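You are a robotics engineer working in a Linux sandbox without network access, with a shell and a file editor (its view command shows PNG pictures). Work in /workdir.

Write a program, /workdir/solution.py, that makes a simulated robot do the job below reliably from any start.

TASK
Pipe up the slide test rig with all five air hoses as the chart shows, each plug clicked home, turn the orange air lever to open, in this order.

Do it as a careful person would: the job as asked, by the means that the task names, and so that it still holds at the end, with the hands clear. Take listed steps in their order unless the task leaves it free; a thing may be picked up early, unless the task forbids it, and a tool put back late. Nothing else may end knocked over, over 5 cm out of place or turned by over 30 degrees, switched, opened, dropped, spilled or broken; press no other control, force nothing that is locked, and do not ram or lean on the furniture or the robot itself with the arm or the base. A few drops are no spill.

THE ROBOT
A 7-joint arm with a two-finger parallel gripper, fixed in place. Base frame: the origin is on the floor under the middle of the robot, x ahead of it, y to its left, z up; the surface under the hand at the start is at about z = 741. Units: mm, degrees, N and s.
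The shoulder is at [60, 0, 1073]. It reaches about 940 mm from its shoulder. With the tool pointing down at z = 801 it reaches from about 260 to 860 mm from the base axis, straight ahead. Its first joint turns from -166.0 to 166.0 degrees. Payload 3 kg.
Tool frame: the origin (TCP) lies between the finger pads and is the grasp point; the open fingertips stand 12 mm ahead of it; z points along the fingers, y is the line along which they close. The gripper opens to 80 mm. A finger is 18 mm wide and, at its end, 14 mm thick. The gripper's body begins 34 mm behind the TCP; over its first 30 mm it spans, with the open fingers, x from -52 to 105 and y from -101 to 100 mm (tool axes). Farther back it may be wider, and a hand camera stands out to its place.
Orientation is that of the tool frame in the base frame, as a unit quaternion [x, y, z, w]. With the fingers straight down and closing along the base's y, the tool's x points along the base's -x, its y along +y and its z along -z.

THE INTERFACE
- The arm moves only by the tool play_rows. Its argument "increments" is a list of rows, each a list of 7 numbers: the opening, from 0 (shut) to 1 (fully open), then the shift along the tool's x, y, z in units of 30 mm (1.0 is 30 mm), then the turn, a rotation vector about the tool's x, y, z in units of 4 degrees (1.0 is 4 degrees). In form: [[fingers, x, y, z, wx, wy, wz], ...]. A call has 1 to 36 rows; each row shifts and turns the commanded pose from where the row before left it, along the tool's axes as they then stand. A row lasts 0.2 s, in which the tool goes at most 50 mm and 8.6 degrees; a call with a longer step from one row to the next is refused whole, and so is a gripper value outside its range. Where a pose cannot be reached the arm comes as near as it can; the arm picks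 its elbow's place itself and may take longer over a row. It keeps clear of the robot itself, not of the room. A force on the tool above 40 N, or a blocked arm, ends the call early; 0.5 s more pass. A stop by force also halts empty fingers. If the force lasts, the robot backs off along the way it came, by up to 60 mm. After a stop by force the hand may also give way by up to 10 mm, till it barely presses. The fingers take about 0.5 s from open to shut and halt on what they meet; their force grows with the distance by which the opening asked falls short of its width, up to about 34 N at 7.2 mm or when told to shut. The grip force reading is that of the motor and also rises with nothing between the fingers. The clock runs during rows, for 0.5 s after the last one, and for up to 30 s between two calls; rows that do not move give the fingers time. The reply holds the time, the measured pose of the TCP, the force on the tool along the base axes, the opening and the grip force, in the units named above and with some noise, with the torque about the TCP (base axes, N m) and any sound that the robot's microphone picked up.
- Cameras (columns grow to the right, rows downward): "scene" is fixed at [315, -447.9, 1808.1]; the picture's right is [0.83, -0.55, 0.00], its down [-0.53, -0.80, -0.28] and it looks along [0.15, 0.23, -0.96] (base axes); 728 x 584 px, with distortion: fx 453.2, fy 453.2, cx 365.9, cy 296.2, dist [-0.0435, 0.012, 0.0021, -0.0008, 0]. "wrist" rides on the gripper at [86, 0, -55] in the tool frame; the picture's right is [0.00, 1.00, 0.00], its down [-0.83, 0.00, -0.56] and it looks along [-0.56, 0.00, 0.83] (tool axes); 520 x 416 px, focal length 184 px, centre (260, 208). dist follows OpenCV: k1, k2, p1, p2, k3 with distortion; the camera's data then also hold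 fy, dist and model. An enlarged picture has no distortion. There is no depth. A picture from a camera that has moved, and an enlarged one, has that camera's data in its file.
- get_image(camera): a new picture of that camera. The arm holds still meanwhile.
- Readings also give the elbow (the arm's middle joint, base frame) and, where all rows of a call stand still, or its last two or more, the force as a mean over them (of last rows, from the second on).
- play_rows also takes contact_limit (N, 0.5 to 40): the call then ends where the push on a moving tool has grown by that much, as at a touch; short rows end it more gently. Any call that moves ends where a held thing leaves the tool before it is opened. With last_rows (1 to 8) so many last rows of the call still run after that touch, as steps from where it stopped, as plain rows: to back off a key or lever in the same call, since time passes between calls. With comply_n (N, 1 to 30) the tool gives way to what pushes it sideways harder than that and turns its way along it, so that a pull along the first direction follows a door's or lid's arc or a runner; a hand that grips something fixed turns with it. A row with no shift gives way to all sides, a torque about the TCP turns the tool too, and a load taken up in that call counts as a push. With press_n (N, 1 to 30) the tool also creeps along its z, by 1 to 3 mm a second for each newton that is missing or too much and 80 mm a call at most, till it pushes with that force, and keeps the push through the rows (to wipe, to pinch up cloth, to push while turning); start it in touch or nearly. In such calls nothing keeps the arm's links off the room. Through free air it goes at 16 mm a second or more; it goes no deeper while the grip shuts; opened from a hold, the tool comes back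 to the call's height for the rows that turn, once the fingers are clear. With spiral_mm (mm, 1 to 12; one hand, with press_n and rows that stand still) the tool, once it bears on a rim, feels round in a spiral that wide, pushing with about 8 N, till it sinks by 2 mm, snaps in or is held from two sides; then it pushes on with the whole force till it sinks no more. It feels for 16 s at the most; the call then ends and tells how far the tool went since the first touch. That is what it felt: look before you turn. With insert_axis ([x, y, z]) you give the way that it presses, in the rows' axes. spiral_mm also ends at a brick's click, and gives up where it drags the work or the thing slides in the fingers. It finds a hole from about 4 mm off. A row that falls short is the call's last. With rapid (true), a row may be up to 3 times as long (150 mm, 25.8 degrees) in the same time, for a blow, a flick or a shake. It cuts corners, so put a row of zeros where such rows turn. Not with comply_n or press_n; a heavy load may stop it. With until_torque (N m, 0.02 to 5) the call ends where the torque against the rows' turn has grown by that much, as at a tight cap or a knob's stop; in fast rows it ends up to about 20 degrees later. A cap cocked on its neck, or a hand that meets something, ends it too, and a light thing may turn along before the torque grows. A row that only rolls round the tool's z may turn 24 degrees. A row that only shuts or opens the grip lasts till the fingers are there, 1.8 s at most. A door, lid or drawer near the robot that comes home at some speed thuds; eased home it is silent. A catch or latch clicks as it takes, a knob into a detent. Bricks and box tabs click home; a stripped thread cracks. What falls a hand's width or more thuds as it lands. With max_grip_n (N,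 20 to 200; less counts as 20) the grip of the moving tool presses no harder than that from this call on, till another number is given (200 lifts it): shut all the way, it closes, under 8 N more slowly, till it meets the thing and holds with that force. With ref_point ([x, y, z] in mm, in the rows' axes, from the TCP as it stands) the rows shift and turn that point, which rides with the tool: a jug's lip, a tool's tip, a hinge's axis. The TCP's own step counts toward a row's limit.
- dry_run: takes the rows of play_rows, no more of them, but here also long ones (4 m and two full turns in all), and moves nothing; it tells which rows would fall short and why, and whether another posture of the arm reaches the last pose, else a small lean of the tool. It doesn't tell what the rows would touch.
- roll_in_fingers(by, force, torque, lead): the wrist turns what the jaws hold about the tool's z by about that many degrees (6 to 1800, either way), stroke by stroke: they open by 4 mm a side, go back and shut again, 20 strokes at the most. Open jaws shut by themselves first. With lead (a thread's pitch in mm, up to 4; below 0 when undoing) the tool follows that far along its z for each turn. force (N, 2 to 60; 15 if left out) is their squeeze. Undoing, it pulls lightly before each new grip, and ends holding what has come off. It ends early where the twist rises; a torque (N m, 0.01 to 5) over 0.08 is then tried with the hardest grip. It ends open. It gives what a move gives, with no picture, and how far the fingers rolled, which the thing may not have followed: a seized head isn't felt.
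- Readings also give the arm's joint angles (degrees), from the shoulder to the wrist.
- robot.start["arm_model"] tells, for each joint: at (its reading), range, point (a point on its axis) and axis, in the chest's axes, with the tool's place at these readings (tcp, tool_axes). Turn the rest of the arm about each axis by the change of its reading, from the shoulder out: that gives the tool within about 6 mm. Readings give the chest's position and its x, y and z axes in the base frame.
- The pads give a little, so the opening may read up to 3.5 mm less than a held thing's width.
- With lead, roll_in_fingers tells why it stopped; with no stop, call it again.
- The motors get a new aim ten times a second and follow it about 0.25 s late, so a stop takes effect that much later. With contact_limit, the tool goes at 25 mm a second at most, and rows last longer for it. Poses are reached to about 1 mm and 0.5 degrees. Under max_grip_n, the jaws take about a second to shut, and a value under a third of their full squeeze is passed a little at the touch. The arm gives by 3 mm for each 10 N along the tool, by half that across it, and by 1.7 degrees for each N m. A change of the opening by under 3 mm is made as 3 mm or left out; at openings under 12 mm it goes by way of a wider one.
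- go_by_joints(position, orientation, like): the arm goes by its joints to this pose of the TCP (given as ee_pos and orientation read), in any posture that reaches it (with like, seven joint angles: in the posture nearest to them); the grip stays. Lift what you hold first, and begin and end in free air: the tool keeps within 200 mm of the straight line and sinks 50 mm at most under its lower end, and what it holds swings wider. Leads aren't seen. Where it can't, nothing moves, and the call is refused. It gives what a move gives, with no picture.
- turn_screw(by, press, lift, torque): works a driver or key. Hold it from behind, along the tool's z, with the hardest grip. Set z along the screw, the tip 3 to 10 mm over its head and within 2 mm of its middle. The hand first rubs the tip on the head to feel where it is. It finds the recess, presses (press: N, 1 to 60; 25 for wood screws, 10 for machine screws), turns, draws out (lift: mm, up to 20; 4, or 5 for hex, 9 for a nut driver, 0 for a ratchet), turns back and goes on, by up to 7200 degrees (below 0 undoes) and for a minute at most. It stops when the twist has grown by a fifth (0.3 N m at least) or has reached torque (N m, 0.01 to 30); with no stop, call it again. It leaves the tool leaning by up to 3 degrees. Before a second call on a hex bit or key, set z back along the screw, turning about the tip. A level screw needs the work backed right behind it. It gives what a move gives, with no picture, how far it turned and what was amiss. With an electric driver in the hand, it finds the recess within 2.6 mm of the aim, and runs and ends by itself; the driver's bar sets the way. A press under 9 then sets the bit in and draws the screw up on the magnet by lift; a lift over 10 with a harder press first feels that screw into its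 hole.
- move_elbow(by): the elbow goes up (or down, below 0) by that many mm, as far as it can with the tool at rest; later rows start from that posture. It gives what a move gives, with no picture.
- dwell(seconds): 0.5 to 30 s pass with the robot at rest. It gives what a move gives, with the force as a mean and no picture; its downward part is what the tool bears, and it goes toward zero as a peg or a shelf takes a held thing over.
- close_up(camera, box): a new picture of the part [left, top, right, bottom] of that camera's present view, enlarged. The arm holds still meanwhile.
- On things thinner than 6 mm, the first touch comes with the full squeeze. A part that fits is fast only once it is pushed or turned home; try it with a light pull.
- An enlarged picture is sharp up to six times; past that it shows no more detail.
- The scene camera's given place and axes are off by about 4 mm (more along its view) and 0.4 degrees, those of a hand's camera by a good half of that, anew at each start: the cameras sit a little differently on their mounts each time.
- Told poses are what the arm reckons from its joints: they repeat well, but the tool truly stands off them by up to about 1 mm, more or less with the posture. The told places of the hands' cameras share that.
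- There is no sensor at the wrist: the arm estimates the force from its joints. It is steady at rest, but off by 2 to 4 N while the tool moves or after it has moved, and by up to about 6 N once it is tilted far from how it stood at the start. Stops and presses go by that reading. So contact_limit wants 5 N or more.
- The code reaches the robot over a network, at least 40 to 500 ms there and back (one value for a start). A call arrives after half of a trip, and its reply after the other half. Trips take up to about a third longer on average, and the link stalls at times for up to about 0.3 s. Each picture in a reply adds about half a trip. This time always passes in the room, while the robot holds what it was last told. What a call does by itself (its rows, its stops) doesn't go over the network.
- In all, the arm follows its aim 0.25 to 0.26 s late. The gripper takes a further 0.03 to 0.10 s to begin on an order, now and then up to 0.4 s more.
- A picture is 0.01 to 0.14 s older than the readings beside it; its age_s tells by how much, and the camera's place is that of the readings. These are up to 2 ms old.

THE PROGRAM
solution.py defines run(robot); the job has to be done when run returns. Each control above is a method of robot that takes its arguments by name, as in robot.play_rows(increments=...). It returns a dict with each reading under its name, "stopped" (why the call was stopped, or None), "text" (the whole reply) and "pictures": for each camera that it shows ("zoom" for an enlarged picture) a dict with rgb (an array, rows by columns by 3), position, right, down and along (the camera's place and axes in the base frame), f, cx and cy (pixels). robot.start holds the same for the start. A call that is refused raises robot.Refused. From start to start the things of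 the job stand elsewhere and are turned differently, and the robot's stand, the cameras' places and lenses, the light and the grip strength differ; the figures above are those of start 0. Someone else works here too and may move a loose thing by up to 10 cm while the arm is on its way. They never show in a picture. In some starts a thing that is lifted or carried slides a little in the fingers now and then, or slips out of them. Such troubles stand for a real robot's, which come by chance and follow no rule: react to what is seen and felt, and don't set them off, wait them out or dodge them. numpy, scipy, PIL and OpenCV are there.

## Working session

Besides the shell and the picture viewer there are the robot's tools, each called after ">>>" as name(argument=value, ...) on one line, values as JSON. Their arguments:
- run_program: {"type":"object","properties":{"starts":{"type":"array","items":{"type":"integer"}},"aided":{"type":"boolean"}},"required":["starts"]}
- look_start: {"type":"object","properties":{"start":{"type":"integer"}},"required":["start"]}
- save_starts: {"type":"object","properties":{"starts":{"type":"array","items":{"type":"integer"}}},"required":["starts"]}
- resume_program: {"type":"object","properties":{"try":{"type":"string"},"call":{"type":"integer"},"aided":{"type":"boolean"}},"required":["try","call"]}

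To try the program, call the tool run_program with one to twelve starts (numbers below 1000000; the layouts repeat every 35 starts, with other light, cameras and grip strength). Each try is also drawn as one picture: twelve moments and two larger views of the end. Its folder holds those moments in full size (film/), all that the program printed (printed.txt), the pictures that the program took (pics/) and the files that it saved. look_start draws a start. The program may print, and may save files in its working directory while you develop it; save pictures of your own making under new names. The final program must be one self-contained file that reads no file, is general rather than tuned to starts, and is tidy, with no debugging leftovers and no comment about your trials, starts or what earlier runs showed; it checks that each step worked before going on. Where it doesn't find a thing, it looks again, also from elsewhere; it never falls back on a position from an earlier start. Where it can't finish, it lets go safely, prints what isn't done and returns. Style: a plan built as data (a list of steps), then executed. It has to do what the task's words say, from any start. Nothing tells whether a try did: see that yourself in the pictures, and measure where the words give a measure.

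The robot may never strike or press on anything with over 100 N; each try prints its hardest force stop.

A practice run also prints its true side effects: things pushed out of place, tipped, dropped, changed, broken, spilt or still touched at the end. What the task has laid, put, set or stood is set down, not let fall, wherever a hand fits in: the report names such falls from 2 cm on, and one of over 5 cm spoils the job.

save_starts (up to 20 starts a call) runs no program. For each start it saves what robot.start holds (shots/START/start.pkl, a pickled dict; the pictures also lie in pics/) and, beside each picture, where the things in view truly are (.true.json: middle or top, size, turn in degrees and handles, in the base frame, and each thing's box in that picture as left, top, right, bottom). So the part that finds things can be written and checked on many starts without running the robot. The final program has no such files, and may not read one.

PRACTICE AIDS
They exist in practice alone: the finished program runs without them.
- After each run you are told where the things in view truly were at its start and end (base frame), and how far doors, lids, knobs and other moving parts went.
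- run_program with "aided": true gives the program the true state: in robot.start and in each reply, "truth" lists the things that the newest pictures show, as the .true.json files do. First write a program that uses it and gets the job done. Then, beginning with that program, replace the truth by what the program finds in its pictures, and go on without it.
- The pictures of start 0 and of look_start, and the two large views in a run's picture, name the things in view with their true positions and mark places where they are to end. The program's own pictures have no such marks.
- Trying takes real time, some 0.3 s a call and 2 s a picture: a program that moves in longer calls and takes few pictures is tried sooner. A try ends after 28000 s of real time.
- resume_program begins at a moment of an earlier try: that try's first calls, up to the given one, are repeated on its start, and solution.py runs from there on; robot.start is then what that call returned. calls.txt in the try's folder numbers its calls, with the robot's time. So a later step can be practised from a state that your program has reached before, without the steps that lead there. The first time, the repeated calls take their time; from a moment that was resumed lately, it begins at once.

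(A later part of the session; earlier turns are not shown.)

View /workdir/tmp/m.png

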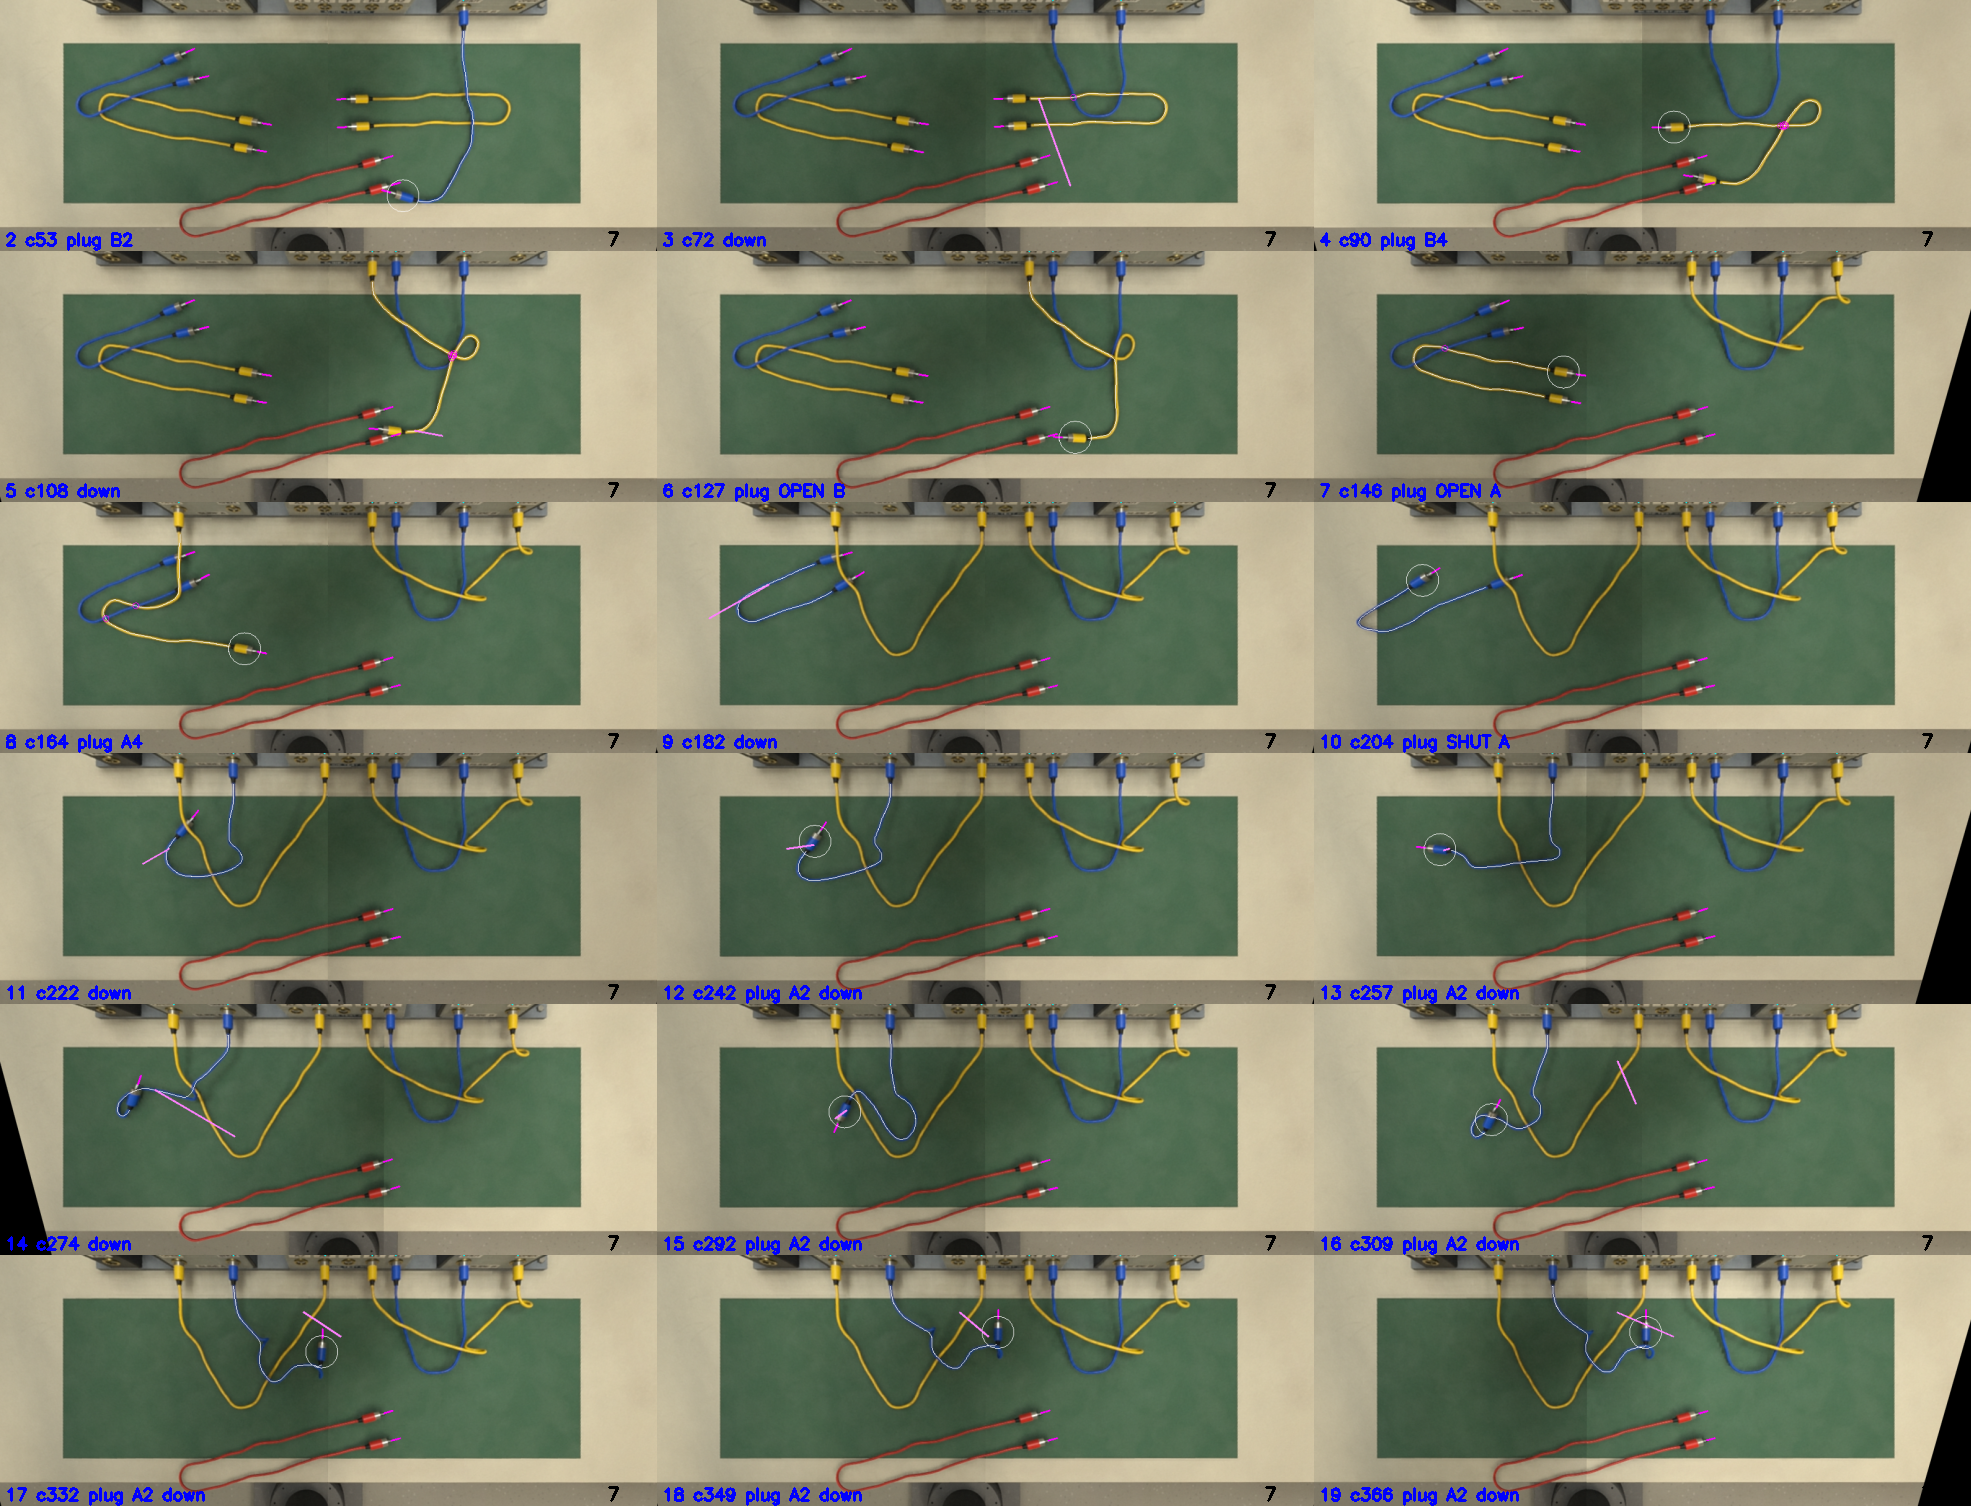

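```bash
cd /workdir && wc -l src/*.py && cat src/e_job.py
```

```text
  125 src/a_head.py
  465 src/b_vision.py
  178 src/c_arm.py
  279 src/d_plan.py
  500 src/e_job.py
  111 src/z_dev.py
 1658 total
# --------------------------------------------------------------------- job

SURVEY_POSE = np.array([-91.0, 30.0, TABLE_Z + 366.0, 0.0, -22.0])
TABLE_LOW, TABLE_HIGH = (-380, -500), (0, 560)
CLEAR_Z = RIG_TOP + 20.0
CARRY_Z = PORT_Z + 24.0
PORT_VIEWS = [((-170, 0, CLEAR_Z + 50, 0), VALVE_PORTS),
              ((-50, 0, CLEAR_Z, 35), VALVE_PORTS),
              ((-50, 0, CLEAR_Z, -35), VALVE_PORTS),
              ((-55, -190, CLEAR_Z, 0), ("SHUT B", "OPEN B")),
              ((-50, 270, CLEAR_Z, 0), ("SHUT A", "OPEN A", "AIR"))]
ATTEMPTS = {"find_rig": 4, "connect": 45, "check_hoses": 5, "open_lever": 6}


def changed(pose, **parts):
    """A copy of a tool pose with some of a, u, z, yaw and tilt replaced."""
    return np.array([parts.get(name, value) for name, value in zip(("a", "u", "z", "yaw", "tilt"), pose)], float)


class Fitter:
    """Carries out the steps of the plan.

    Each step takes the number of the attempt, makes one move, and gives True once it is seen to be done.
    """

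    def __init__(self, robot):
        self.arm = Arm(robot)
        self.scene = None
        self.plugged = {}       # the poses of the plugs that stick in ports
        self.home = set()       # the ports in which a plug has clicked home
        self.joined = []        # the pairs of ports that are seen to be joined by one hose
        self.failed_at = []     # the places where a grasp came to nothing
        self.way_back = []      # the poses that bring what is held back to where it lay

    def perform(self, action, *details):
        for attempt in range(ATTEMPTS[action]):
            try:
                if getattr(self, action)(attempt, *details):
                    return True
            except Setback as setback:
                print(f"{action} {' '.join(details)}: {setback}")
            self.scene = None
            try:
                self.let_go()
            except Setback as setback:
                print(f"letting go: {setback}")
        return False

    # Finding the rig.

    def find_rig(self, attempt):
        arm = self.arm
        pictures = itertools.chain([] if attempt else arm.robot.start["pictures"].values(), self.look_around(attempt))
        frame = next(filter(None, (find_mat(View(picture, Frame())) for picture in pictures)), None)
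        if frame is None:
            raise Setback("the mat in front of the rig is not to be seen")
        arm.frame, arm.mount = frame, np.zeros(6)
        arm.swing(changed(SURVEY_POSE, u=SURVEY_POSE[1] + 25 * attempt, z=SURVEY_POSE[2] + 40))
        arm.frame = find_mat(View(arm.picture("wrist"), Frame())) or frame
        self.find_ports()
        return self.measure_ports()

    def look_around(self, attempt):
        arm = self.arm
        arm.frame = Frame()
        for azimuth in np.roll([0, -50, 50], attempt):
            arm.swing(np.r_[400 * unit(azimuth), TABLE_Z + 450, azimuth, -15])
            yield from (arm.picture(camera) for camera in ("wrist", "scene"))

    def look_at_ports(self, pose, ports):
        self.arm.travel(*self.rise(), pose, opening=80, rest=1)
        sides = [PORTS[port] + aside for port in ports for aside in (-45, 45)]
        return self.arm.look_at(lattice([0], sides, [PORT_Z - 25, PORT_Z + 25]))

    def find_ports(self):
        """Correct the rig's frame by the valve block's ports, from a safe distance."""
        shift = find_port_row(self.look_at_ports(np.array([-170, 0, CLEAR_Z + 50, 0, 14]), VALVE_PORTS))
        if shift is None:
            raise Setback("the valve block's ports are not to be seen")
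        self.arm.frame = self.arm.frame.moved(*shift, 0.0)

    def measure_ports(self):
        """Fit the rig's place and the hand camera's mount to the ports, seen from several sides."""
        arm = self.arm
        sightings = []
        for (a, u, z, yaw), ports in PORT_VIEWS:
            view = self.look_at_ports(np.array([a, u, z, yaw, 14]), ports)
            bores = {port: find_bore(view, port, 6) for port in ports}
            sightings += [(view.picture, port, view.project(bore)) for port, bore in bores.items() if bore is not None]
            if len(sightings) > 10:
                arm.frame, arm.mount, misfit = adjust(arm.frame, arm.mount, sightings)
        if len(sightings) < 14 or misfit > 2.0:
            raise Setback("the ports could not be measured")
        return True

    # Looking at the table.

    def rise(self):
        pose = self.arm.pose
        return [changed(pose, z=CLEAR_Z)] if pose[2] < CLEAR_Z - 2 else []

    def survey(self, aside=0.0, check=False):
        """Look over the whole table from so far to the side.

        A plug that has clicked may be hidden by a hose; it is doubted only if asked, or if one was heard to come out.
        """
        arm, pose = self.arm, changed(SURVEY_POSE, u=SURVEY_POSE[1] + aside)
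        arm.move(*self.rise(), pose, rest=1)
        if np.abs(arm.reading["joint angles"])[[2, 4]].max() > 40 or length(arm.pose - pose) > 5:
            arm.swing(pose)
        view = arm.look_wide()
        popped = arm.heard("pop")
        if popped or check:
            self.home = {port for port in sorted(self.home, key=PORTS.get)
                         if is_seen_home(view, port) or self.still_home(port, popped)}
        self.joined = [ports for ports in self.joined if ports <= self.home]
        poses = {port: seated_pose(port) if port in self.home else find_in_port(view, port) for port in PORTS}
        self.plugged = {port: pose for port, pose in poses.items()
                        if port in self.home or pose is not None and self.setbacks(pose[:2]) < 6}
        self.scene = Scene(view, TABLE_LOW, TABLE_HIGH, self.plugged)

    def still_home(self, port, popped):
        """Whether a port still holds its plug, by a look from near by."""
        view = self.look_at_ports(np.array([-55, np.clip(PORTS[port], -200, 300), CLEAR_Z, 0, 14]), [port])
        return is_seen_home(view, port) or not popped and find_bore(view, port, 3) is None

    def look_down(self, place, yaw):
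        """Look straight down on a place from near by, so that heights do not mislead."""
        arm = self.arm
        poses = [np.r_[place + 72 * unit(turn), TABLE_Z + 145, turn, -10] for turn in (yaw, yaw / 2, 0)]
        pose = next((pose for pose in poses if arm.posture(pose) is not None), np.r_[place, TABLE_Z + 145, 0, 0])
        arm.travel(pose, opening=40, rest=1)
        view = arm.look_at(at_height(place + 72 * unit(np.arange(0, 360, 30)), HOSE_Z))
        return Scene(view, np.round(place) - 90, np.minimum(np.round(place) + 90, [0, np.inf]), {})

    def setbacks(self, places):
        return sum(3.0 * (length(places - other) < 15) for other in self.failed_at)

    # Handling plugs and hoses.

    def take(self, options, feel=0.0):
        """Come straight down on the best of these grasps, feeling that much deeper for the mat, and shut the jaws."""
        arm = self.arm
        tried = []
        for grasp in feasible(arm, options, self.plugged):
            pose = grasp.pose
            if len(tried) < 6 and all(length(pose[3:] - other) > 1 for other in tried):
                tried.append(pose[3:])
                if arm.can_follow(changed(pose, z=CLEAR_Z), pose):
                    break
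        else:
            raise Setback("the hand cannot get there" if options else "there is no room for the jaws")
        arm.travel(changed(pose, z=CLEAR_Z), changed(pose, z=pose[2] + 45), changed(pose, z=pose[2] + 14),
                   pace=(48, 40, 16), opening=grasp.opening)
        self.lower(pose, feel)
        if arm.pose[2] > pose[2] + 6:
            raise Setback("a finger came down on something")
        if not arm.grip(0):
            arm.move(changed(arm.pose, z=arm.pose[2] + 0.7))
            arm.grip(0)
        self.way_back = []
        return grasp

    def lower(self, pose, feel=0.0):
        """Come down the last few millimetres to a pose, and ease off if something is touched."""
        arm = self.arm
        free = arm.move(changed(pose, z=pose[2] + 4), changed(pose, z=pose[2] - feel), pace=(5, 1.1), contact_limit=6)
        if feel or not free:
            arm.move(changed(arm.pose, z=arm.pose[2] + 0.7))

    def carry(self, *poses, **options):
        """Lift what is held, bring it far enough from the rig to turn it, and go through the poses."""
        start = self.arm.pose
        lifted = changed(start, z=CARRY_Z)
        turning = np.linspace(start[3], poses[0][3], 12)
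        for a in np.arange(start[0], start[0] - 130, -10):
            if all(hand_is_clear(changed(lifted, a=a, yaw=yaw), 14, ()) for yaw in turning):
                break
        backed = changed(lifted, a=a)
        share = min(30 / max(length(poses[0][:2] - backed[:2]), 1), 1)
        turned = changed(backed + share * (poses[0] - backed), yaw=poses[0][3])
        self.way_back = self.way_back or [turned, backed, lifted, changed(start, z=start[2] + 14)]
        self.arm.travel(lifted, backed, *[turned] * (self.arm.posture(turned) is not None), *poses, pace=30, **options)

    def set_down(self, pose, opening, run_up=0.0):
        """Carry what is held to a pose on the table, the last `run_up` mm forward, and let go of it."""
        self.carry(np.r_[pose[:2] - run_up * unit(pose[3]), CARRY_Z, pose[3:]], changed(pose, z=pose[2] + 14))
        self.lower(pose)
        self.arm.grip(opening)

    def find_strand(self, hose, node, yaw):
        """The grasps for one node of a hose, at the height at which two near views show it."""
        arm, place = self.arm, hose.path[node]
        heading = bearing(hose.path[node + 2] - hose.path[node - 2])
        scene = self.look_down(place, yaw)
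        above, pose = scene.sheet.view, arm.pose
        sides = [pose + np.r_[55 * unit(heading + turn), 0, 0, 0] for turn in (90, -90)]
        arm.travel(min(sides, key=lambda side: (arm.posture(side) is None, length(side[:2] - [-190, 100]))), rest=1)
        beside = arm.look_at(np.vstack([at_height(place + 50 * unit(np.arange(0, 360, 30)), z)
                                        for z in (HOSE_Z, HOSE_Z + 40)]))
        spot = locate(hose, node, self.scene.sheet.view, [above, beside])
        seen_at = above.cast(spot, HOSE_Z)
        options = hose_grasps(scene, hose.colour, *stretch_about(scene.sheet, hose.colour, seen_at, heading))
        for option in options:
            option.pose[:3] += np.r_[spot[:2] - seen_at, max(spot[2] - HOSE_Z - 5, 0)]
        return options

    def tug(self, hose, stuck):
        """Draw a hose along the table so that the plugs that are `stuck` can be taken."""
        plan = plan_tug(self.arm, self.scene, hose, stuck, self.plugged, self.setbacks)
        if plan is None:
            raise Setback(f"the {hose.colour} hose offers no hold")
        node, grasp, goal = plan
        self.failed_at.append(grasp.pose[:2])
        self.take([option for option in self.find_strand(hose, node, grasp.pose[3])
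                   if abs(option.pose[3] - grasp.pose[3]) < 60 and option.cost < grasp.cost + 4], feel=3.0)
        if not 0.8 < self.arm.width < 4.2:
            raise Setback(f"the jaws are not cleanly on the {hose.colour} hose")
        self.set_down(goal, 20)
        self.failed_at.pop()

    def turn_round(self, hose, end, lag):
        """Turn the held plug as far toward its port as the wrist allows, and lay it down."""
        headings = np.arange(YAW_RANGE[0], YAW_RANGE[1] + 1, 15) + lag
        headings = headings[np.argsort(np.abs(headings))[:6]]
        spots = free_spots(self.scene, hose, end, end.pose[:2], end.pose[:2], headings, self.setbacks)
        tilt = self.arm.aim[4]
        options = [Grasp(cost, np.array([a, u, touch_height(tilt) + 1.5, heading - lag, tilt]), 22)
                   for cost, a, u, heading in spots]
        spot = next(feasible(self.arm, options, self.plugged), None)
        if spot is None:
            raise Setback(f"there is no room to turn the {hose.colour} plug round")
        self.set_down(spot.pose, 22)

    def lay_ready(self, hose, end, hold, port):
        """Lay the held plug on a free spot near its port, to be taken anew."""
        old_tilt, tilt = np.clip(-hold.turn[1], 0, 20), best_tilt(port)
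        start, near = self.arm.pose[:2], np.array([-90, PORTS[port]])
        for _, a, u, heading in free_spots(self.scene, hose, end, start, near, np.arange(-45, 46, 15), self.setbacks):
            laid = hold.tool(np.r_[[a, u] + PLUG_HALF * unit(heading), PLUG_Z + 0.5], heading, old_tilt)
            laid[2] = max(laid[2], touch_height(old_tilt) + 1.0)
            anew = np.r_[[a, u] + HOLD_AT * unit(heading), touch_height(tilt), heading, tilt]
            if all(hand_is_clear(pose, 22, self.plugged) and self.arm.posture(pose) is not None
                   for pose in (laid, anew)):
                return self.set_down(laid, 22, run_up=50)
        raise Setback(f"there is no room to lay the {hose.colour} plug down")

    def plug_in(self, hose, end, grasp, port, winding, limit):
        """Take one plug, by a grasp that costs less than `limit`, and push it home in its port."""
        arm, colour = self.arm, hose.colour
        self.failed_at.append(end.pose[:2])
        scene = self.look_down(end.pose[:2], grasp.pose[3])
        near = [other for other in scene.ends[colour]
                if length(other.pose[:2] - end.pose[:2]) < (12 if end.seen else 45)
                and (end.seen or length(other.pose[:2] - hose.ends[0].pose[:2]) > 12)]
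        if not near:
            raise Setback(f"the {colour} plug is not where it was expected")
        plug = min(near, key=lambda other: length(other.pose[:2] - end.pose[:2]))
        stub = trace_hose(scene.sheet, colour, plug.point(-PLUG_HALF - 1)[:2], plug.pose[3] + 180, limit=40)[None][1]
        options = plug_grasps(scene, colour, plug, stub, port, winding)
        grasp = self.take([option for option in options if option.cost < limit])
        if not 9.5 < arm.width < 13:
            raise Setback(f"the jaws are not cleanly on the {colour} plug")
        if grasp.lag:
            self.turn_round(hose, end, grasp.lag)
        else:
            hold = Hold.as_planned(arm.pose)
            if hold.tilt_for(port) is not None:
                hold = self.insert(port, hold)
            if port not in self.home:
                self.lay_ready(hose, end, hold, port)
        self.failed_at.pop()

    def sight(self, port, hold):
        """How the plug sits in the jaws (None if that is not plain) and where the port's bore is, from one picture."""
        arm = self.arm
        plug = expected = hold.plug(arm.pose)
        view = arm.look_at(np.vstack([port_place(port) + lattice([0], [-9, 9], [-9, 9]),
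                                      expected[:3] + lattice([-28], [-10, 10], [-10, 8])]))
        for _ in range(2):
            plug, sharpness = fit_plug(view, PORT_COLOURS[port], plug, [3.5, 1, 2.5, 1.5, 6], held=True)
            if sharpness > 0.55 and abs(plug[4] - expected[4]) < 8 and length(plug[:3] - expected[:3]) < 5:
                break
        bore = find_bore(view, port, 3.5)
        return Hold(arm.pose, plug) if sharpness > 0.4 else None, port_place(port) if bore is None else bore

    def insert(self, port, hold):
        """Carry the held plug to the port and push till it clicks. Gives how it was last held."""
        arm = self.arm
        front = hold.tool([-38, PORTS[port], PORT_Z - 2], 0, hold.tilt_for(port))
        self.carry(changed(front, a=-110, z=CARRY_Z), front, rest=1)
        for _ in range(2):
            if arm.width < 9:
                raise Setback("the plug slipped out of the jaws")
            seen, bore = self.sight(port, hold)
            hold = seen or hold
            if seen is None or hold.tilt_for(port) is None:
                break
            home = hold.tool(bore + [SEATED_A + PLUG_HALF, 0, 0.7], 0, hold.tilt_for(port))
            if self.push(home):
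                self.home.add(port)
                break
            arm.travel(changed(home, a=home[0] - 20), front, pace=10, loaded=True, rest=1)
        return hold

    def push(self, home):
        """Push the held plug to the pose `home`, and past it till it clicks; then let go."""
        arm = self.arm
        arm.heard("snap")
        if not arm.move(changed(home, a=home[0] - 15), changed(home, a=home[0] - 5), pace=(10, 2.5)):
            return False
        if arm.pose[0] < home[0] - 8.3:
            return False
        for depth in (8.0, 11.0):
            arm.move(changed(home, a=home[0] + depth), pace=2.5, loaded=True)
            if arm.heard("snap"):
                arm.move(changed(arm.aim, a=arm.pose[0] - 1), pace=5, loaded=True)
                arm.grip(22)
                return True
            if arm.force[0] < -26 or arm.reading["stopped"]:
                break
        return False

    def draw_out(self, port):
        """Take the plug that sticks in a port and draw it out. Gives how it is held."""
        arm, plug = self.arm, self.plugged[port]
        pose = np.array([plug[0] + HOLD_AT, PORTS[port], PORT_Z + 7, 0, best_tilt(port)])
        self.failed_at.append(plug[:2])
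        arm.travel(changed(pose, a=-80, z=CLEAR_Z), changed(pose, z=CLEAR_Z), changed(pose, z=pose[2] + 25), opening=22)
        arm.move(pose, pace=5, contact_limit=6)
        arm.grip(0)
        self.way_back = []
        if not 9.5 < arm.width < 14:
            raise Setback(f"the jaws are not cleanly on the plug in {port}")
        self.failed_at.pop()
        self.home.discard(port)
        hold = Hold(arm.pose, plug)
        arm.travel(changed(arm.pose, a=-68), pace=8)
        self.way_back = [np.array([-125, PORTS[port], z, 0, pose[4]]) for z in (CARRY_Z, touch_height(pose[4]) + 15)]
        return hold

    def hooked_side(self):
        """Raise the hand, and give the side (1 or -1) of a finger that a hose comes up with, or else 0."""
        arm, reach = self.arm, round(self.arm.width / 2) + 24
        grid = mesh([FINGER_WIDTH / 2], np.arange(-reach, reach + 1), np.arange(-30, 9))[0]
        span = 0.0
        for _ in range(2):
            arm.move(changed(arm.pose, z=arm.pose[2] + 34), pace=20)
            view = arm.look_at(arm.pose[:3] + grid.reshape(-1, 3) @ tool_axes(*arm.pose[3:]).T)
            strands = thick_strands(view, grid, arm.pose, arm.width)
            if strands.sum() < 5:
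                return 0
            span = max(span, longest_span(strands))
        return 0 if span < 15.5 else 1 if grid[strands][:, 1].mean() > 0 else -1

    def shed(self, side):
        """Draw the open hand sideways, low over the table, so that a hose slides off the finger on that side."""
        arm, pose = self.arm, self.arm.pose
        sweep = 45 * side * unit(pose[3] + 90)
        middle = np.clip(pose[:2], [-265 + abs(sweep[0]), -300], [-130 - abs(sweep[0]), 400])
        start, end = (np.r_[place, touch_height(0) + 15, pose[3], 0] for place in (middle - sweep, middle + sweep))
        arm.move(changed(start, z=pose[2]), start, pace=15)
        arm.grip(70)
        arm.move(end, pace=8)

    def let_go(self):
        """Put down whatever is still held, back where it came from, and raise the hand with nothing on it."""
        arm = self.arm
        if arm.opening == 0:
            if arm.width > 0.8 and self.way_back:
                pose, above = arm.pose, self.way_back[-1]
                arm.move(changed(pose, a=min(pose[0], -110), z=CARRY_Z), *self.way_back, pace=20)
                self.lower(changed(above, z=above[2] - 13))
            arm.grip(min(max(arm.width + 10, 22), 80))
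        for turn in (1, 1, -1, 1):
            side = self.hooked_side() if self.rise() else 0
            if not side:
                break
            print("A hose hangs on a finger; laying it off.")
            self.shed(side * turn)
        arm.move(*self.rise(), pace=25)

    # Connecting the hoses.

    def pick_hose(self, colour, ports):
        """The hose that is already in one of these ports, or else the loose one nearest to them."""
        hoses = [hose for hose in self.scene.hoses(colour, self.joined)
                 if all(end.port in (None, *ports) for end in hose.ends)]
        if not hoses:
            raise Setback(f"no {colour} hose is to be seen")
        middle = np.mean([PORTS[port] for port in ports])
        return min(hoses, key=lambda hose: (all(end.port is None for end in hose.ends),
                                            abs(hose.path[:, 1].mean() - middle) + 100 * (not hose.whole)))

    def advance(self, attempt, colour, ports):
        """Do the one next thing that brings this hose nearer to its ports; later attempts are less choosy."""
        for port in ports:
            if port in self.plugged and port not in self.home:
                self.insert(port, self.draw_out(port))
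                return
        hose = self.pick_hose(colour, ports)
        limit = GOOD_ENOUGH + 2.5 * np.clip(attempt - 1, 0, 5)
        options, stuck = [], []
        for end, port, winding in assign_ports(hose, ports):
            if attempt % 16 > 11:
                winding = wrist_yaw(winding)
            grasps = plug_grasps(self.scene, colour, end, hose.leaving(end)[:10], port, winding)
            grasp = next(feasible(self.arm, grasps, self.plugged), None)
            cost = np.inf if grasp is None else grasp.cost if end.seen else GOOD_ENOUGH - 1
            cost += self.setbacks(end.pose[:2]) + snag_cost(hose, hose.node(end), np.array([-110, PORTS[port]]))
            if cost < limit:
                options.append((cost + 4.0 * hampers(hose, end, port), end, grasp, port, winding))
            if cost >= limit or not end.seen:
                stuck.append(end)
        if options:
            _, end, grasp, port, winding = min(options, key=lambda option: option[0])
            if not stuck or attempt > 3 or stuck[0].pose[0] < -130 and not hampers(hose, end, port):
                self.plug_in(hose, end, grasp, port, winding, limit + 0.5)
                return
        self.tug(hose, stuck)

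    def stray_end(self, colour, ports):
        """A plug in one of these ports whose hose is seen to run elsewhere than to the other, with that hose."""
        for hose in self.scene.hoses(colour, self.joined):
            inside = [end for end in hose.ends if end.port in ports]
            if hose.whole and len(inside) == 1:
                return hose, inside[0]
        return None

    def connect(self, attempt, colour, *ports):
        """Join two ports by one hose."""
        if self.scene is None:
            self.survey((0, 0, 0, 0, 90, -90)[attempt % 6])
        if not self.home.issuperset(ports):
            self.advance(attempt, colour, ports)
            return False
        for aside in (110, -110, 0):
            stray = self.stray_end(colour, ports)
            if stray is None:
                self.joined.append(set(ports))
                return True
            self.survey(aside)
        hose, end = stray
        self.lay_ready(hose, end, self.draw_out(end.port), end.port)
        return False

    def check_hoses(self, attempt):
        """Look at all the plugs once more, and put right whatever has come out again."""
        self.survey(check=True)
        undone = [hose for hose in CHART if set(hose[1:]) not in self.joined]
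        if not all(self.perform("connect", *hose) for hose in undone):
            raise Setback(f"not all the hoses are in their ports after check {attempt + 1}")
        return not undone

    # Opening the air.

    def lever_angle(self, aside):
        """How far the lever is turned from shut, as seen from above."""
        arm = self.arm
        arm.move(*self.rise(), np.r_[LEVER_PIVOT + [-25, aside - 10], LEVER_Z + 95, 0, -10], opening=80, rest=1)
        view = arm.look_at(at_height(LEVER_PIVOT + 75 * unit(np.arange(0, 360, 30)), LEVER_Z))
        angles = np.arange(-20.0, 111)
        spokes = LEVER_PIVOT + np.arange(20, 52, 4)[:, None, None] * unit(-90 - angles)
        orange = view.sample("orange", at_height(spokes, LEVER_Z - 2)).mean(axis=0)
        if orange.max() < 0.6:
            raise Setback("the lever is not to be seen")
        return angles[orange > 0.85 * orange.max()].mean()

    def open_lever(self, attempt):
        """Take the lever by its end and swing it round to its stop."""
        arm = self.arm
        angle = self.lever_angle(-15 * (attempt // 2))
        if angle > 84:
            arm.move(SURVEY_POSE)
            return True
        arc = [np.r_[LEVER_PIVOT + LEVER_ARM * unit(-90 - turned), LEVER_Z, 90 - turned, 0]
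               for turned in np.linspace(angle, 92, 16)]
        arm.travel(changed(arc[0], z=LEVER_Z + 60), changed(arc[0], z=LEVER_Z + 30), opening=32)
        arm.move(arc[0], pace=5, contact_limit=8)
        self.way_back = []
        arm.grip(0)
        arm.move(*arc[1:])
        arm.grip(32)
        arm.move(changed(arm.pose, z=LEVER_Z + 60), pace=20)
        return False


PLAN = [("find_rig",),
        *[("connect", *hose) for hose in CHART],
        ("check_hoses",),
        ("open_lever",)]


def run(robot):
    fitter = Fitter(robot)
    for index, step in enumerate(PLAN):
        if not fitter.perform(*step):
            print("Not done:", "; ".join(" ".join(step) for step in PLAN[index:]))
            return
    print("All five hoses are plugged in and the air lever is open.")
```

```bash
cd /workdir && cat src/d_plan.py && grep -n sight runs/033_start7/log.txt | head -40
```

```text
# ---------------------------------------------------------------- planning

HAND = np.vstack([lattice([-18, 18], np.linspace(-101, 101, 21), [-34]),
                  lattice([-26, 26], [-101, 101], [-70, -100]),
                  lattice([-52, -31], [-16, 0, 16], [-45, -82]),
                  lattice([91], [-25, -12, 0, 12, 25], [-52]),
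                  lattice([107], [-25, 25], [-73])])
HOLD_AT = -7.0
YAW_RANGE = (-120, 165)
GOOD_ENOUGH = 5.0


@dataclass
class Grasp:
    """`lag` is the turn that a plug taken so still needs once the hand faces the rig."""
    cost: float
    pose: np.ndarray
    opening: float
    lag: float = 0.0


class Hold:
    """How a plug sits in the jaws."""

    def __init__(self, tool, plug):
        self.offset = (plug[:3] - tool[:3]) @ tool_axes(*tool[3:])
        self.turn = wrap(plug[3:] - tool[3:])

    @classmethod
    def as_planned(cls, tool):
        return cls(tool, np.r_[tool[:2] - HOLD_AT * unit(tool[3]), PLUG_Z, tool[3], 0])

    def plug(self, tool):
        return np.r_[tool[:3] + tool_axes(*tool[3:]) @ self.offset, tool[3:] + self.turn]

    def tool(self, tip, heading, tilt):
        """The tool's pose that puts the plug's tip at a place."""
        pose = np.r_[0, 0, 0, heading - self.turn[0], tilt]
        return pose + np.r_[tip - End(self.plug(pose)).point(PLUG_HALF), 0, 0]

    def tilt_for(self, port):
        """The tool's lean for pushing the plug into this port, or None if it needs a new grip."""
        tilt = np.clip(-self.turn[1], least_tilt(port), 27)
        ahead, _, height, _, pitch = self.plug(np.array([0, 0, 0, 0, tilt]))
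        return tilt if abs(pitch) < 4.5 and 2.5 < ahead < 14 and -13 < height < 1 else None


def wrist_yaw(heading):
    """The yaw, about the middle of the wrist's range, at which the tool has this heading."""
    return wrap(heading - 25.0) + 25.0


def touch_height(tilt):
    """The tool's height when its fingertips touch the mat."""
    return TABLE_Z + 1.2 + unit(tilt) @ [12.0, FINGER_WIDTH / 2]


def least_tilt(port):
    """The lean that keeps the hand's body off the valves and the lever when a plug goes home."""
    return 16.0 if port == "AIR" else 5.0 if port in VALVE_PORTS and port != "P" else 0.0


def best_tilt(port):
    return max(least_tilt(port) + 4, 12.0)


def hand_is_clear(pose, opening, plugged):
    """Whether the hand keeps off the rig and off the plugs in it."""
    reach = opening / 2 + FINGER_THICKNESS
    fingers = lattice([-9, 9], [-reach, -opening / 2, opening / 2, reach], [12, -15])
    a, u, z = (pose[:3] + np.vstack([HAND, fingers]) @ tool_axes(*pose[3:]).T).T
    hit = (a > -5) & (z < RIG_TOP)
    for port in plugged:
        hit |= (a > -40) & (np.abs(u - PORTS[port]) < 13) & (z < PORT_Z + 9.5)
    return not hit.any()


def jaw_clutter(sheet, clutter, own, place, yaw, opening):
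    """The cost of other things lying within the jaws, and of the thing itself lying under a finger."""
    reach = opening / 2 + FINGER_THICKNESS + 1
    local = lattice(np.arange(-10.0, 10.1, 2), np.arange(-reach, reach + 0.1, 1.5))
    points = place + local[:, :1] * unit(yaw) + local[:, 1:] * unit(yaw + 90)
    under = np.abs(local[:, 1]) > opening / 2 - 1
    return 0.4 * (sheet.read(clutter, points).sum() + sheet.read(own, points[under]).sum())


def snag_cost(hose, node, targets):
    """The cost of carrying a node of a hose to each target, back over a strand that covers the hose near by."""
    crossings = hose.path[hose.covered] - hose.path[node]
    nearness = ramp(np.abs(hose.arcs[hose.covered] - hose.arcs[node]), 130, 70)
    beyond = (targets - hose.path[node]) @ crossings.T >= (crossings ** 2).sum(axis=1)
    return 7.0 * (beyond * nearness).max(axis=-1, initial=0.0)


def plug_grasps(scene, colour, end, stub, port, winding):
    """Ways to take a plug from the table, which has to be turned back by `winding` to go into its port.

    Near the rig the hand comes down askew and the closing jaws turn the plug. Where the wrist
    cannot make the whole turn, the plug is taken either way round, to be laid down part of the way.
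    """
    sheet = scene.sheet
    clutter = scene.clutter(colour, stub, [end])
    own = np.zeros_like(clutter)
    sheet.draw(own, stub, 5, 1.0)
    heading = winding + wrap(end.pose[3] - winding)
    options = []
    for skew, slide, turn in itertools.product((0, -15, 15, -30, 30, -42, 42, -52, 52), (0, -3, 3), (0, 180)):
        place = end.point(HOLD_AT + slide + abs(skew) / 12)[:2]
        yaw = wrist_yaw(heading + skew + turn)
        lag = round(heading + skew - yaw)
        cosine, sine = unit(abs(skew))
        opening = min((FINGER_WIDTH * sine + 13) / cosine, 46) + 8
        cost = jaw_clutter(sheet, clutter, own, place, yaw, opening) + (skew / 30) ** 2 + 0.1 * abs(slide)
        if lag:
            cost += 1.0 + abs(lag) / 180
        if turn == 0 and abs(yaw - np.clip(-lag, *YAW_RANGE)) < 60:
            lag = 0
        for tilt in (0.0, 12.0) if lag else (best_tilt(port), best_tilt(port) - 3, 5.0, 0.0, 23.0):
            extra = 0.0 if lag else 1.5 if tilt < least_tilt(port) else 0.05 * abs(best_tilt(port) - tilt)
            options.append(Grasp(cost + extra, np.r_[place, touch_height(tilt) + 1.3, yaw, tilt], opening, lag))
    return options


def feasible(arm, options, plugged):
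    """The grasps that the hand has room and reach for, the cheapest first."""
    for grasp in sorted(options, key=lambda option: option.cost):
        if hand_is_clear(grasp.pose, grasp.opening, plugged) and arm.posture(grasp.pose) is not None:
            yield grasp


def hose_grasps(scene, colour, path, node):
    """Ways to pinch a hose at one node of its path."""
    sheet = scene.sheet
    near = path[max(node - 10, 0):node + 11]
    clutter = scene.clutter(colour, near)
    own = np.zeros_like(clutter)
    sheet.draw(own, near, 5, 1.0)
    heading = bearing(path[min(node + 2, len(path) - 1)] - path[max(node - 2, 0)])
    bend = np.abs(wrap(np.diff(bearing(np.diff(path[max(node - 6, 0):node + 7:2], axis=0))))).sum()
    options = []
    for skew, turn in itertools.product((0, -25, 25, -45, 45, -58, 58, -67, 67), (0, 180)):
        yaw = wrap(heading + skew + turn)
        cosine, sine = unit(abs(skew))
        opening = (FINGER_WIDTH * sine + 5) / cosine + 12
        cost = jaw_clutter(sheet, clutter, own, path[node], yaw, opening)
        cost += (skew / 50) ** 2 + (yaw / 150) ** 2 + (bend / 90) ** 2
        for tilt in (0.0, 14.0, 25.0):
            options.append(Grasp(cost + tilt / 25, np.r_[path[node], touch_height(tilt), yaw, tilt], opening))
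    return options


def place_cost(sheet, crowd, centres, headings):
    """How awkward it would be to take plugs that lie at these places."""
    cosine, sine = np.abs(np.moveaxis(unit(headings), -1, 0))
    room = np.maximum(101 * sine + 20 * cosine, 55) + 20
    cost = (np.maximum(room + centres[..., 0], 0) / 20) ** 2
    cost += (np.maximum(-centres[..., 0] - 280, 0) / 15) ** 2
    cost += (np.maximum(np.abs(centres[..., 1] - 60) - 360, 0) / 20) ** 2
    cost += 3.0 * ramp(np.abs(wrap(headings)), 85, 135)
    return cost + sum(weight * sheet.read(crowd, centres - behind * unit(headings))
                      for behind, weight in ((5, 36.0), (40, 10.0), (70, 6.0)))


def trail(end, slack, start, targets):
    """Where a plug ends up, and its heading, when its hose is drawn from start to each target."""
    boot = np.tile(end.point(-PLUG_HALF)[:2], (len(targets), 1))
    centre = np.tile(end.pose[:2], (len(targets), 1))
    slack = max(0.93 * slack, length(boot[0] - start))
    for share in np.linspace(0.05, 1, 20):
        hand = start + share * (targets - start)
        span = length(boot - hand)[:, None]
        boot = hand + (boot - hand) * np.minimum(slack / span, 1.0)
        centre = boot + PLUG_HALF * (centre - boot) / length(centre - boot)[:, None]
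    return centre, bearing(centre - boot)


def tug_outcome(sheet, crowd, hose, stuck, node, targets):
    """The cost of how the plugs lie after a node of the hose is drawn to each target, and the turn of the hose there."""
    start = hose.path[node]
    cost, turns, weights, centres, idle = 0.0, 0.0, 0.0, [], 1.0
    for end in hose.ends:
        slack = hose.slack(end)[node]
        if end.port:
            boot = end.point(-PLUG_HALF)[:2]
            for reach, penalty in ((slack, 100.0), (hose.least_slack(end)[node], 1.5)):
                cost += penalty * (length(targets - boot) > max(0.85 * reach - 15, length(start - boot)))
            continue
        centre, heading = trail(end, slack, start, targets)
        unmoved = ramp(length(centre - end.pose[:2]), 35, 15)
        at_rest = length(hose.path - targets[:, None]) < hose.slack(end) - slack - 40
        gaps = length(np.linspace(targets, centre, 12)[:, :, None] - hose.path).min(axis=0)
        awkward = place_cost(sheet, crowd, centre, heading)
        awkward += 3.0 * ramp(np.where(at_rest, gaps, np.inf).min(axis=1), 25, 10)
        if end in stuck:
            cost += np.maximum(awkward, 5.0 * unmoved) + min(slack, 160) / 80
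            idle *= unmoved
        else:
            cost += awkward * (1 - unmoved)
        turns += wrap(bearing(centre - targets) - bearing(end.pose[:2] - start)) / slack ** 2
        weights += 1 / slack ** 2
        centres.append(centre)
    if len(centres) == 2:
        cost += 14.0 * ramp(length(centres[0] - centres[1]), 75, 30)
    return cost + 20.0 * idle, turns / weights


def plan_tug(arm, scene, hose, stuck, plugged, setbacks):
    """Where to pinch a hose and where to draw it so that the plugs that are `stuck` can be taken.

    Gives the node of the hose's path, the grasp and the tool's pose at the end, or None.
    """
    path = hose.path
    crowd = cv2.GaussianBlur(scene.clutter(hose.colour, path, hose.ends), (0, 0), 15)
    shifts = np.vstack([far * unit(np.arange(0, 360, 20)) for far in (45, 75, 110, 150, 200, 250)])
    plans = []
    for node in range(3, len(path) - 3, 3):
        if any(end.port and hose.slack(end)[node] < 100 for end in hose.ends) or path[node, 0] < -330:
            continue
        grasp = next(feasible(arm, hose_grasps(scene, hose.colour, path, node), plugged), None)
        if grasp is None:
            continue
        targets = path[node] + shifts
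        cost, turns = tug_outcome(scene.sheet, crowd, hose, stuck, node, targets)
        cost += 1.5 * grasp.cost + setbacks(path[node]) + length(shifts) / 120 + snag_cost(hose, node, targets)
        cost += 100.0 * (np.abs(targets - [-192, 40]) > [123, 480]).any(axis=1)
        for index in np.argsort(cost)[:8]:
            yaw = np.clip(grasp.pose[3] + turns[index], -95, 130)
            plans.append((cost[index], node, grasp, np.r_[targets[index], touch_height(0) + 6, yaw, 0]))
    for cost, node, grasp, goal in sorted(plans, key=lambda plan: plan[0]):
        if cost < 100 and hand_is_clear(goal, 20, plugged) and arm.posture(goal) is not None:
            return node, grasp, goal
    return None


def free_spots(scene, hose, end, start, near, headings, setbacks):
    """Rows of (cost, a, u, heading) for laying down the plug `end`, now held at `start`, the best first.

    A plug that is carried far backward would come to lie on its own hose.
    """
    crowd = cv2.GaussianBlur(scene.clutter(hose.colour, hose.path, hose.ends), (0, 0), 15)
    spots = lattice(np.arange(-280, -54, 15), near[1] + np.arange(-150, 151, 15), headings)
    places, headings = spots[:, :2], spots[:, 2]
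    cost = place_cost(scene.sheet, crowd, places, headings) + np.abs(headings) / 40
    cost += length(places - near) / 80 + setbacks(places)
    cost += np.maximum(((start - places) * unit(headings)).sum(axis=1) - 30, 0) / 20
    for other in hose.ends:
        if other.port:
            span = length(places - PLUG_HALF * unit(headings) - other.point(-PLUG_HALF)[:2])
            cost += 100.0 * (span > HOSE_LENGTH[hose.colour] - 70)
        elif other is not end:
            cost += 5.0 * ramp(length(places - other.pose[:2]), 70, 30)
    return np.c_[cost, spots][np.argsort(cost)[:600]]


def hampers(hose, end, port):
    """Whether putting this plug in first would draw the hose across its other plug."""
    other, = (other for other in hose.ends if other is not end)
    if other.port:
        return False
    front = np.array([-100.0, PORTS[port]])
    path = hose.leaving(end)
    at_rest = length(path - front) + 60 < np.sort(hose.slack(end))
    corners = end.pose[:2], np.array([-35, PORTS[port]]), path[at_rest.argmax() if at_rest.any() else -1]
    strands = np.vstack([np.linspace(front, corner, 30) for corner in corners])
    return length(strands[:, None] - np.vstack([hose.leaving(other)[:10], other.pose[:2]])).min() < 22


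def assign_ports(hose, ports):
    """Each loose plug with its port and its winding, chosen so that the hose will end up without a loop."""
    first, last = hose.ends[::-1] if hose.ends[1].port else hose.ends
    headings = np.r_[first.pose[3] + 180, bearing(np.diff(hose.leaving(first)[::2], axis=0)), last.pose[3]]
    bend = wrap(np.diff(headings)).sum() + wrist_yaw(first.pose[3]) - wrist_yaw(last.pose[3])
    right, left = sorted(ports, key=PORTS.get)
    if first.port is None:
        return [(end, port, wrist_yaw(end.pose[3]))
                for end, port in zip((first, last), (left, right) if bend > 0 else (right, left))]
    port, needed = (right, 180) if first.port == left else (left, -180)
    all_seen = hose.whole and abs(hose.arcs[-1] - HOSE_LENGTH[hose.colour]) < 35
    return [(last, port, wrist_yaw(last.pose[3]) + (np.clip(bend - needed, -360, 360) if all_seen else 0))]
14:[62s c43]   sight [ 7.1 -0.6 -8.7 -0.3  0.5] tilt 12 bore [-0.2 -0.3] w 11.6
20:[90s c61]   sight [ 9.7 -0.3 -9.7  0.1  1.9] tilt 12 bore [-0.1  0. ] w 11.6
34:[148s c98]   sight [ 7.7 -0.3 -9.6  0.5  1.4] tilt 12 bore [-0.2  0. ] w 11.6
48:[203s c135]   sight [ 8.7 -0.1 -9.4  0.4  1.1] tilt 12 bore [-0.1  0.1] w 11.6
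55:[236s c154]   sight [ 7.5 -0.5 -9.8 -0.5  1.1] tilt 9 bore [-0.3 -0.2] w 11.6
61:[264s c172]   sight [ 6.5 -0.3 -8.7 -0.4 -0.3] tilt 9 bore [-0.1 -0.3] w 11.6
74:[321s c212]   sight [ 7.3 -0.3 -9.4 -0.4  1.1] tilt 12 bore [-0.1 -0.3] w 11.6
112:[488s c317]   sight [ 8.  -0.5 -2.8 -0.4 10.9] tilt 12 bore [0.  1.8] w 11.6
115:[495s c321]   sight [ 7.  -0.3 -3.  -0.3  7.9] tilt 12 bore [0.2 1.7] w 11.6
123:[522s c340] !! no sight
130:[545s c357] !! no sight
137:[568s c374] !! no sight
144:[592s c391] !! no sight
151:[614s c408] !! no sight
158:[639s c425]   sight [ 11.6  -0.7 -10.4  -2.5   3.1] tilt 12 bore [ 0.1 -0.2] w 11.6
171:[693s c459]   sight [ 7.8 -0.7 -9.8 -0.1  1.6] tilt 12 bore [-0.  -0.1] w 11.6
177:[718s c477]   sight [ 5.8 -0.5 -9.2 -0.2  1.1] tilt 20 bore [-0.1 -0.4] w 11.6
```

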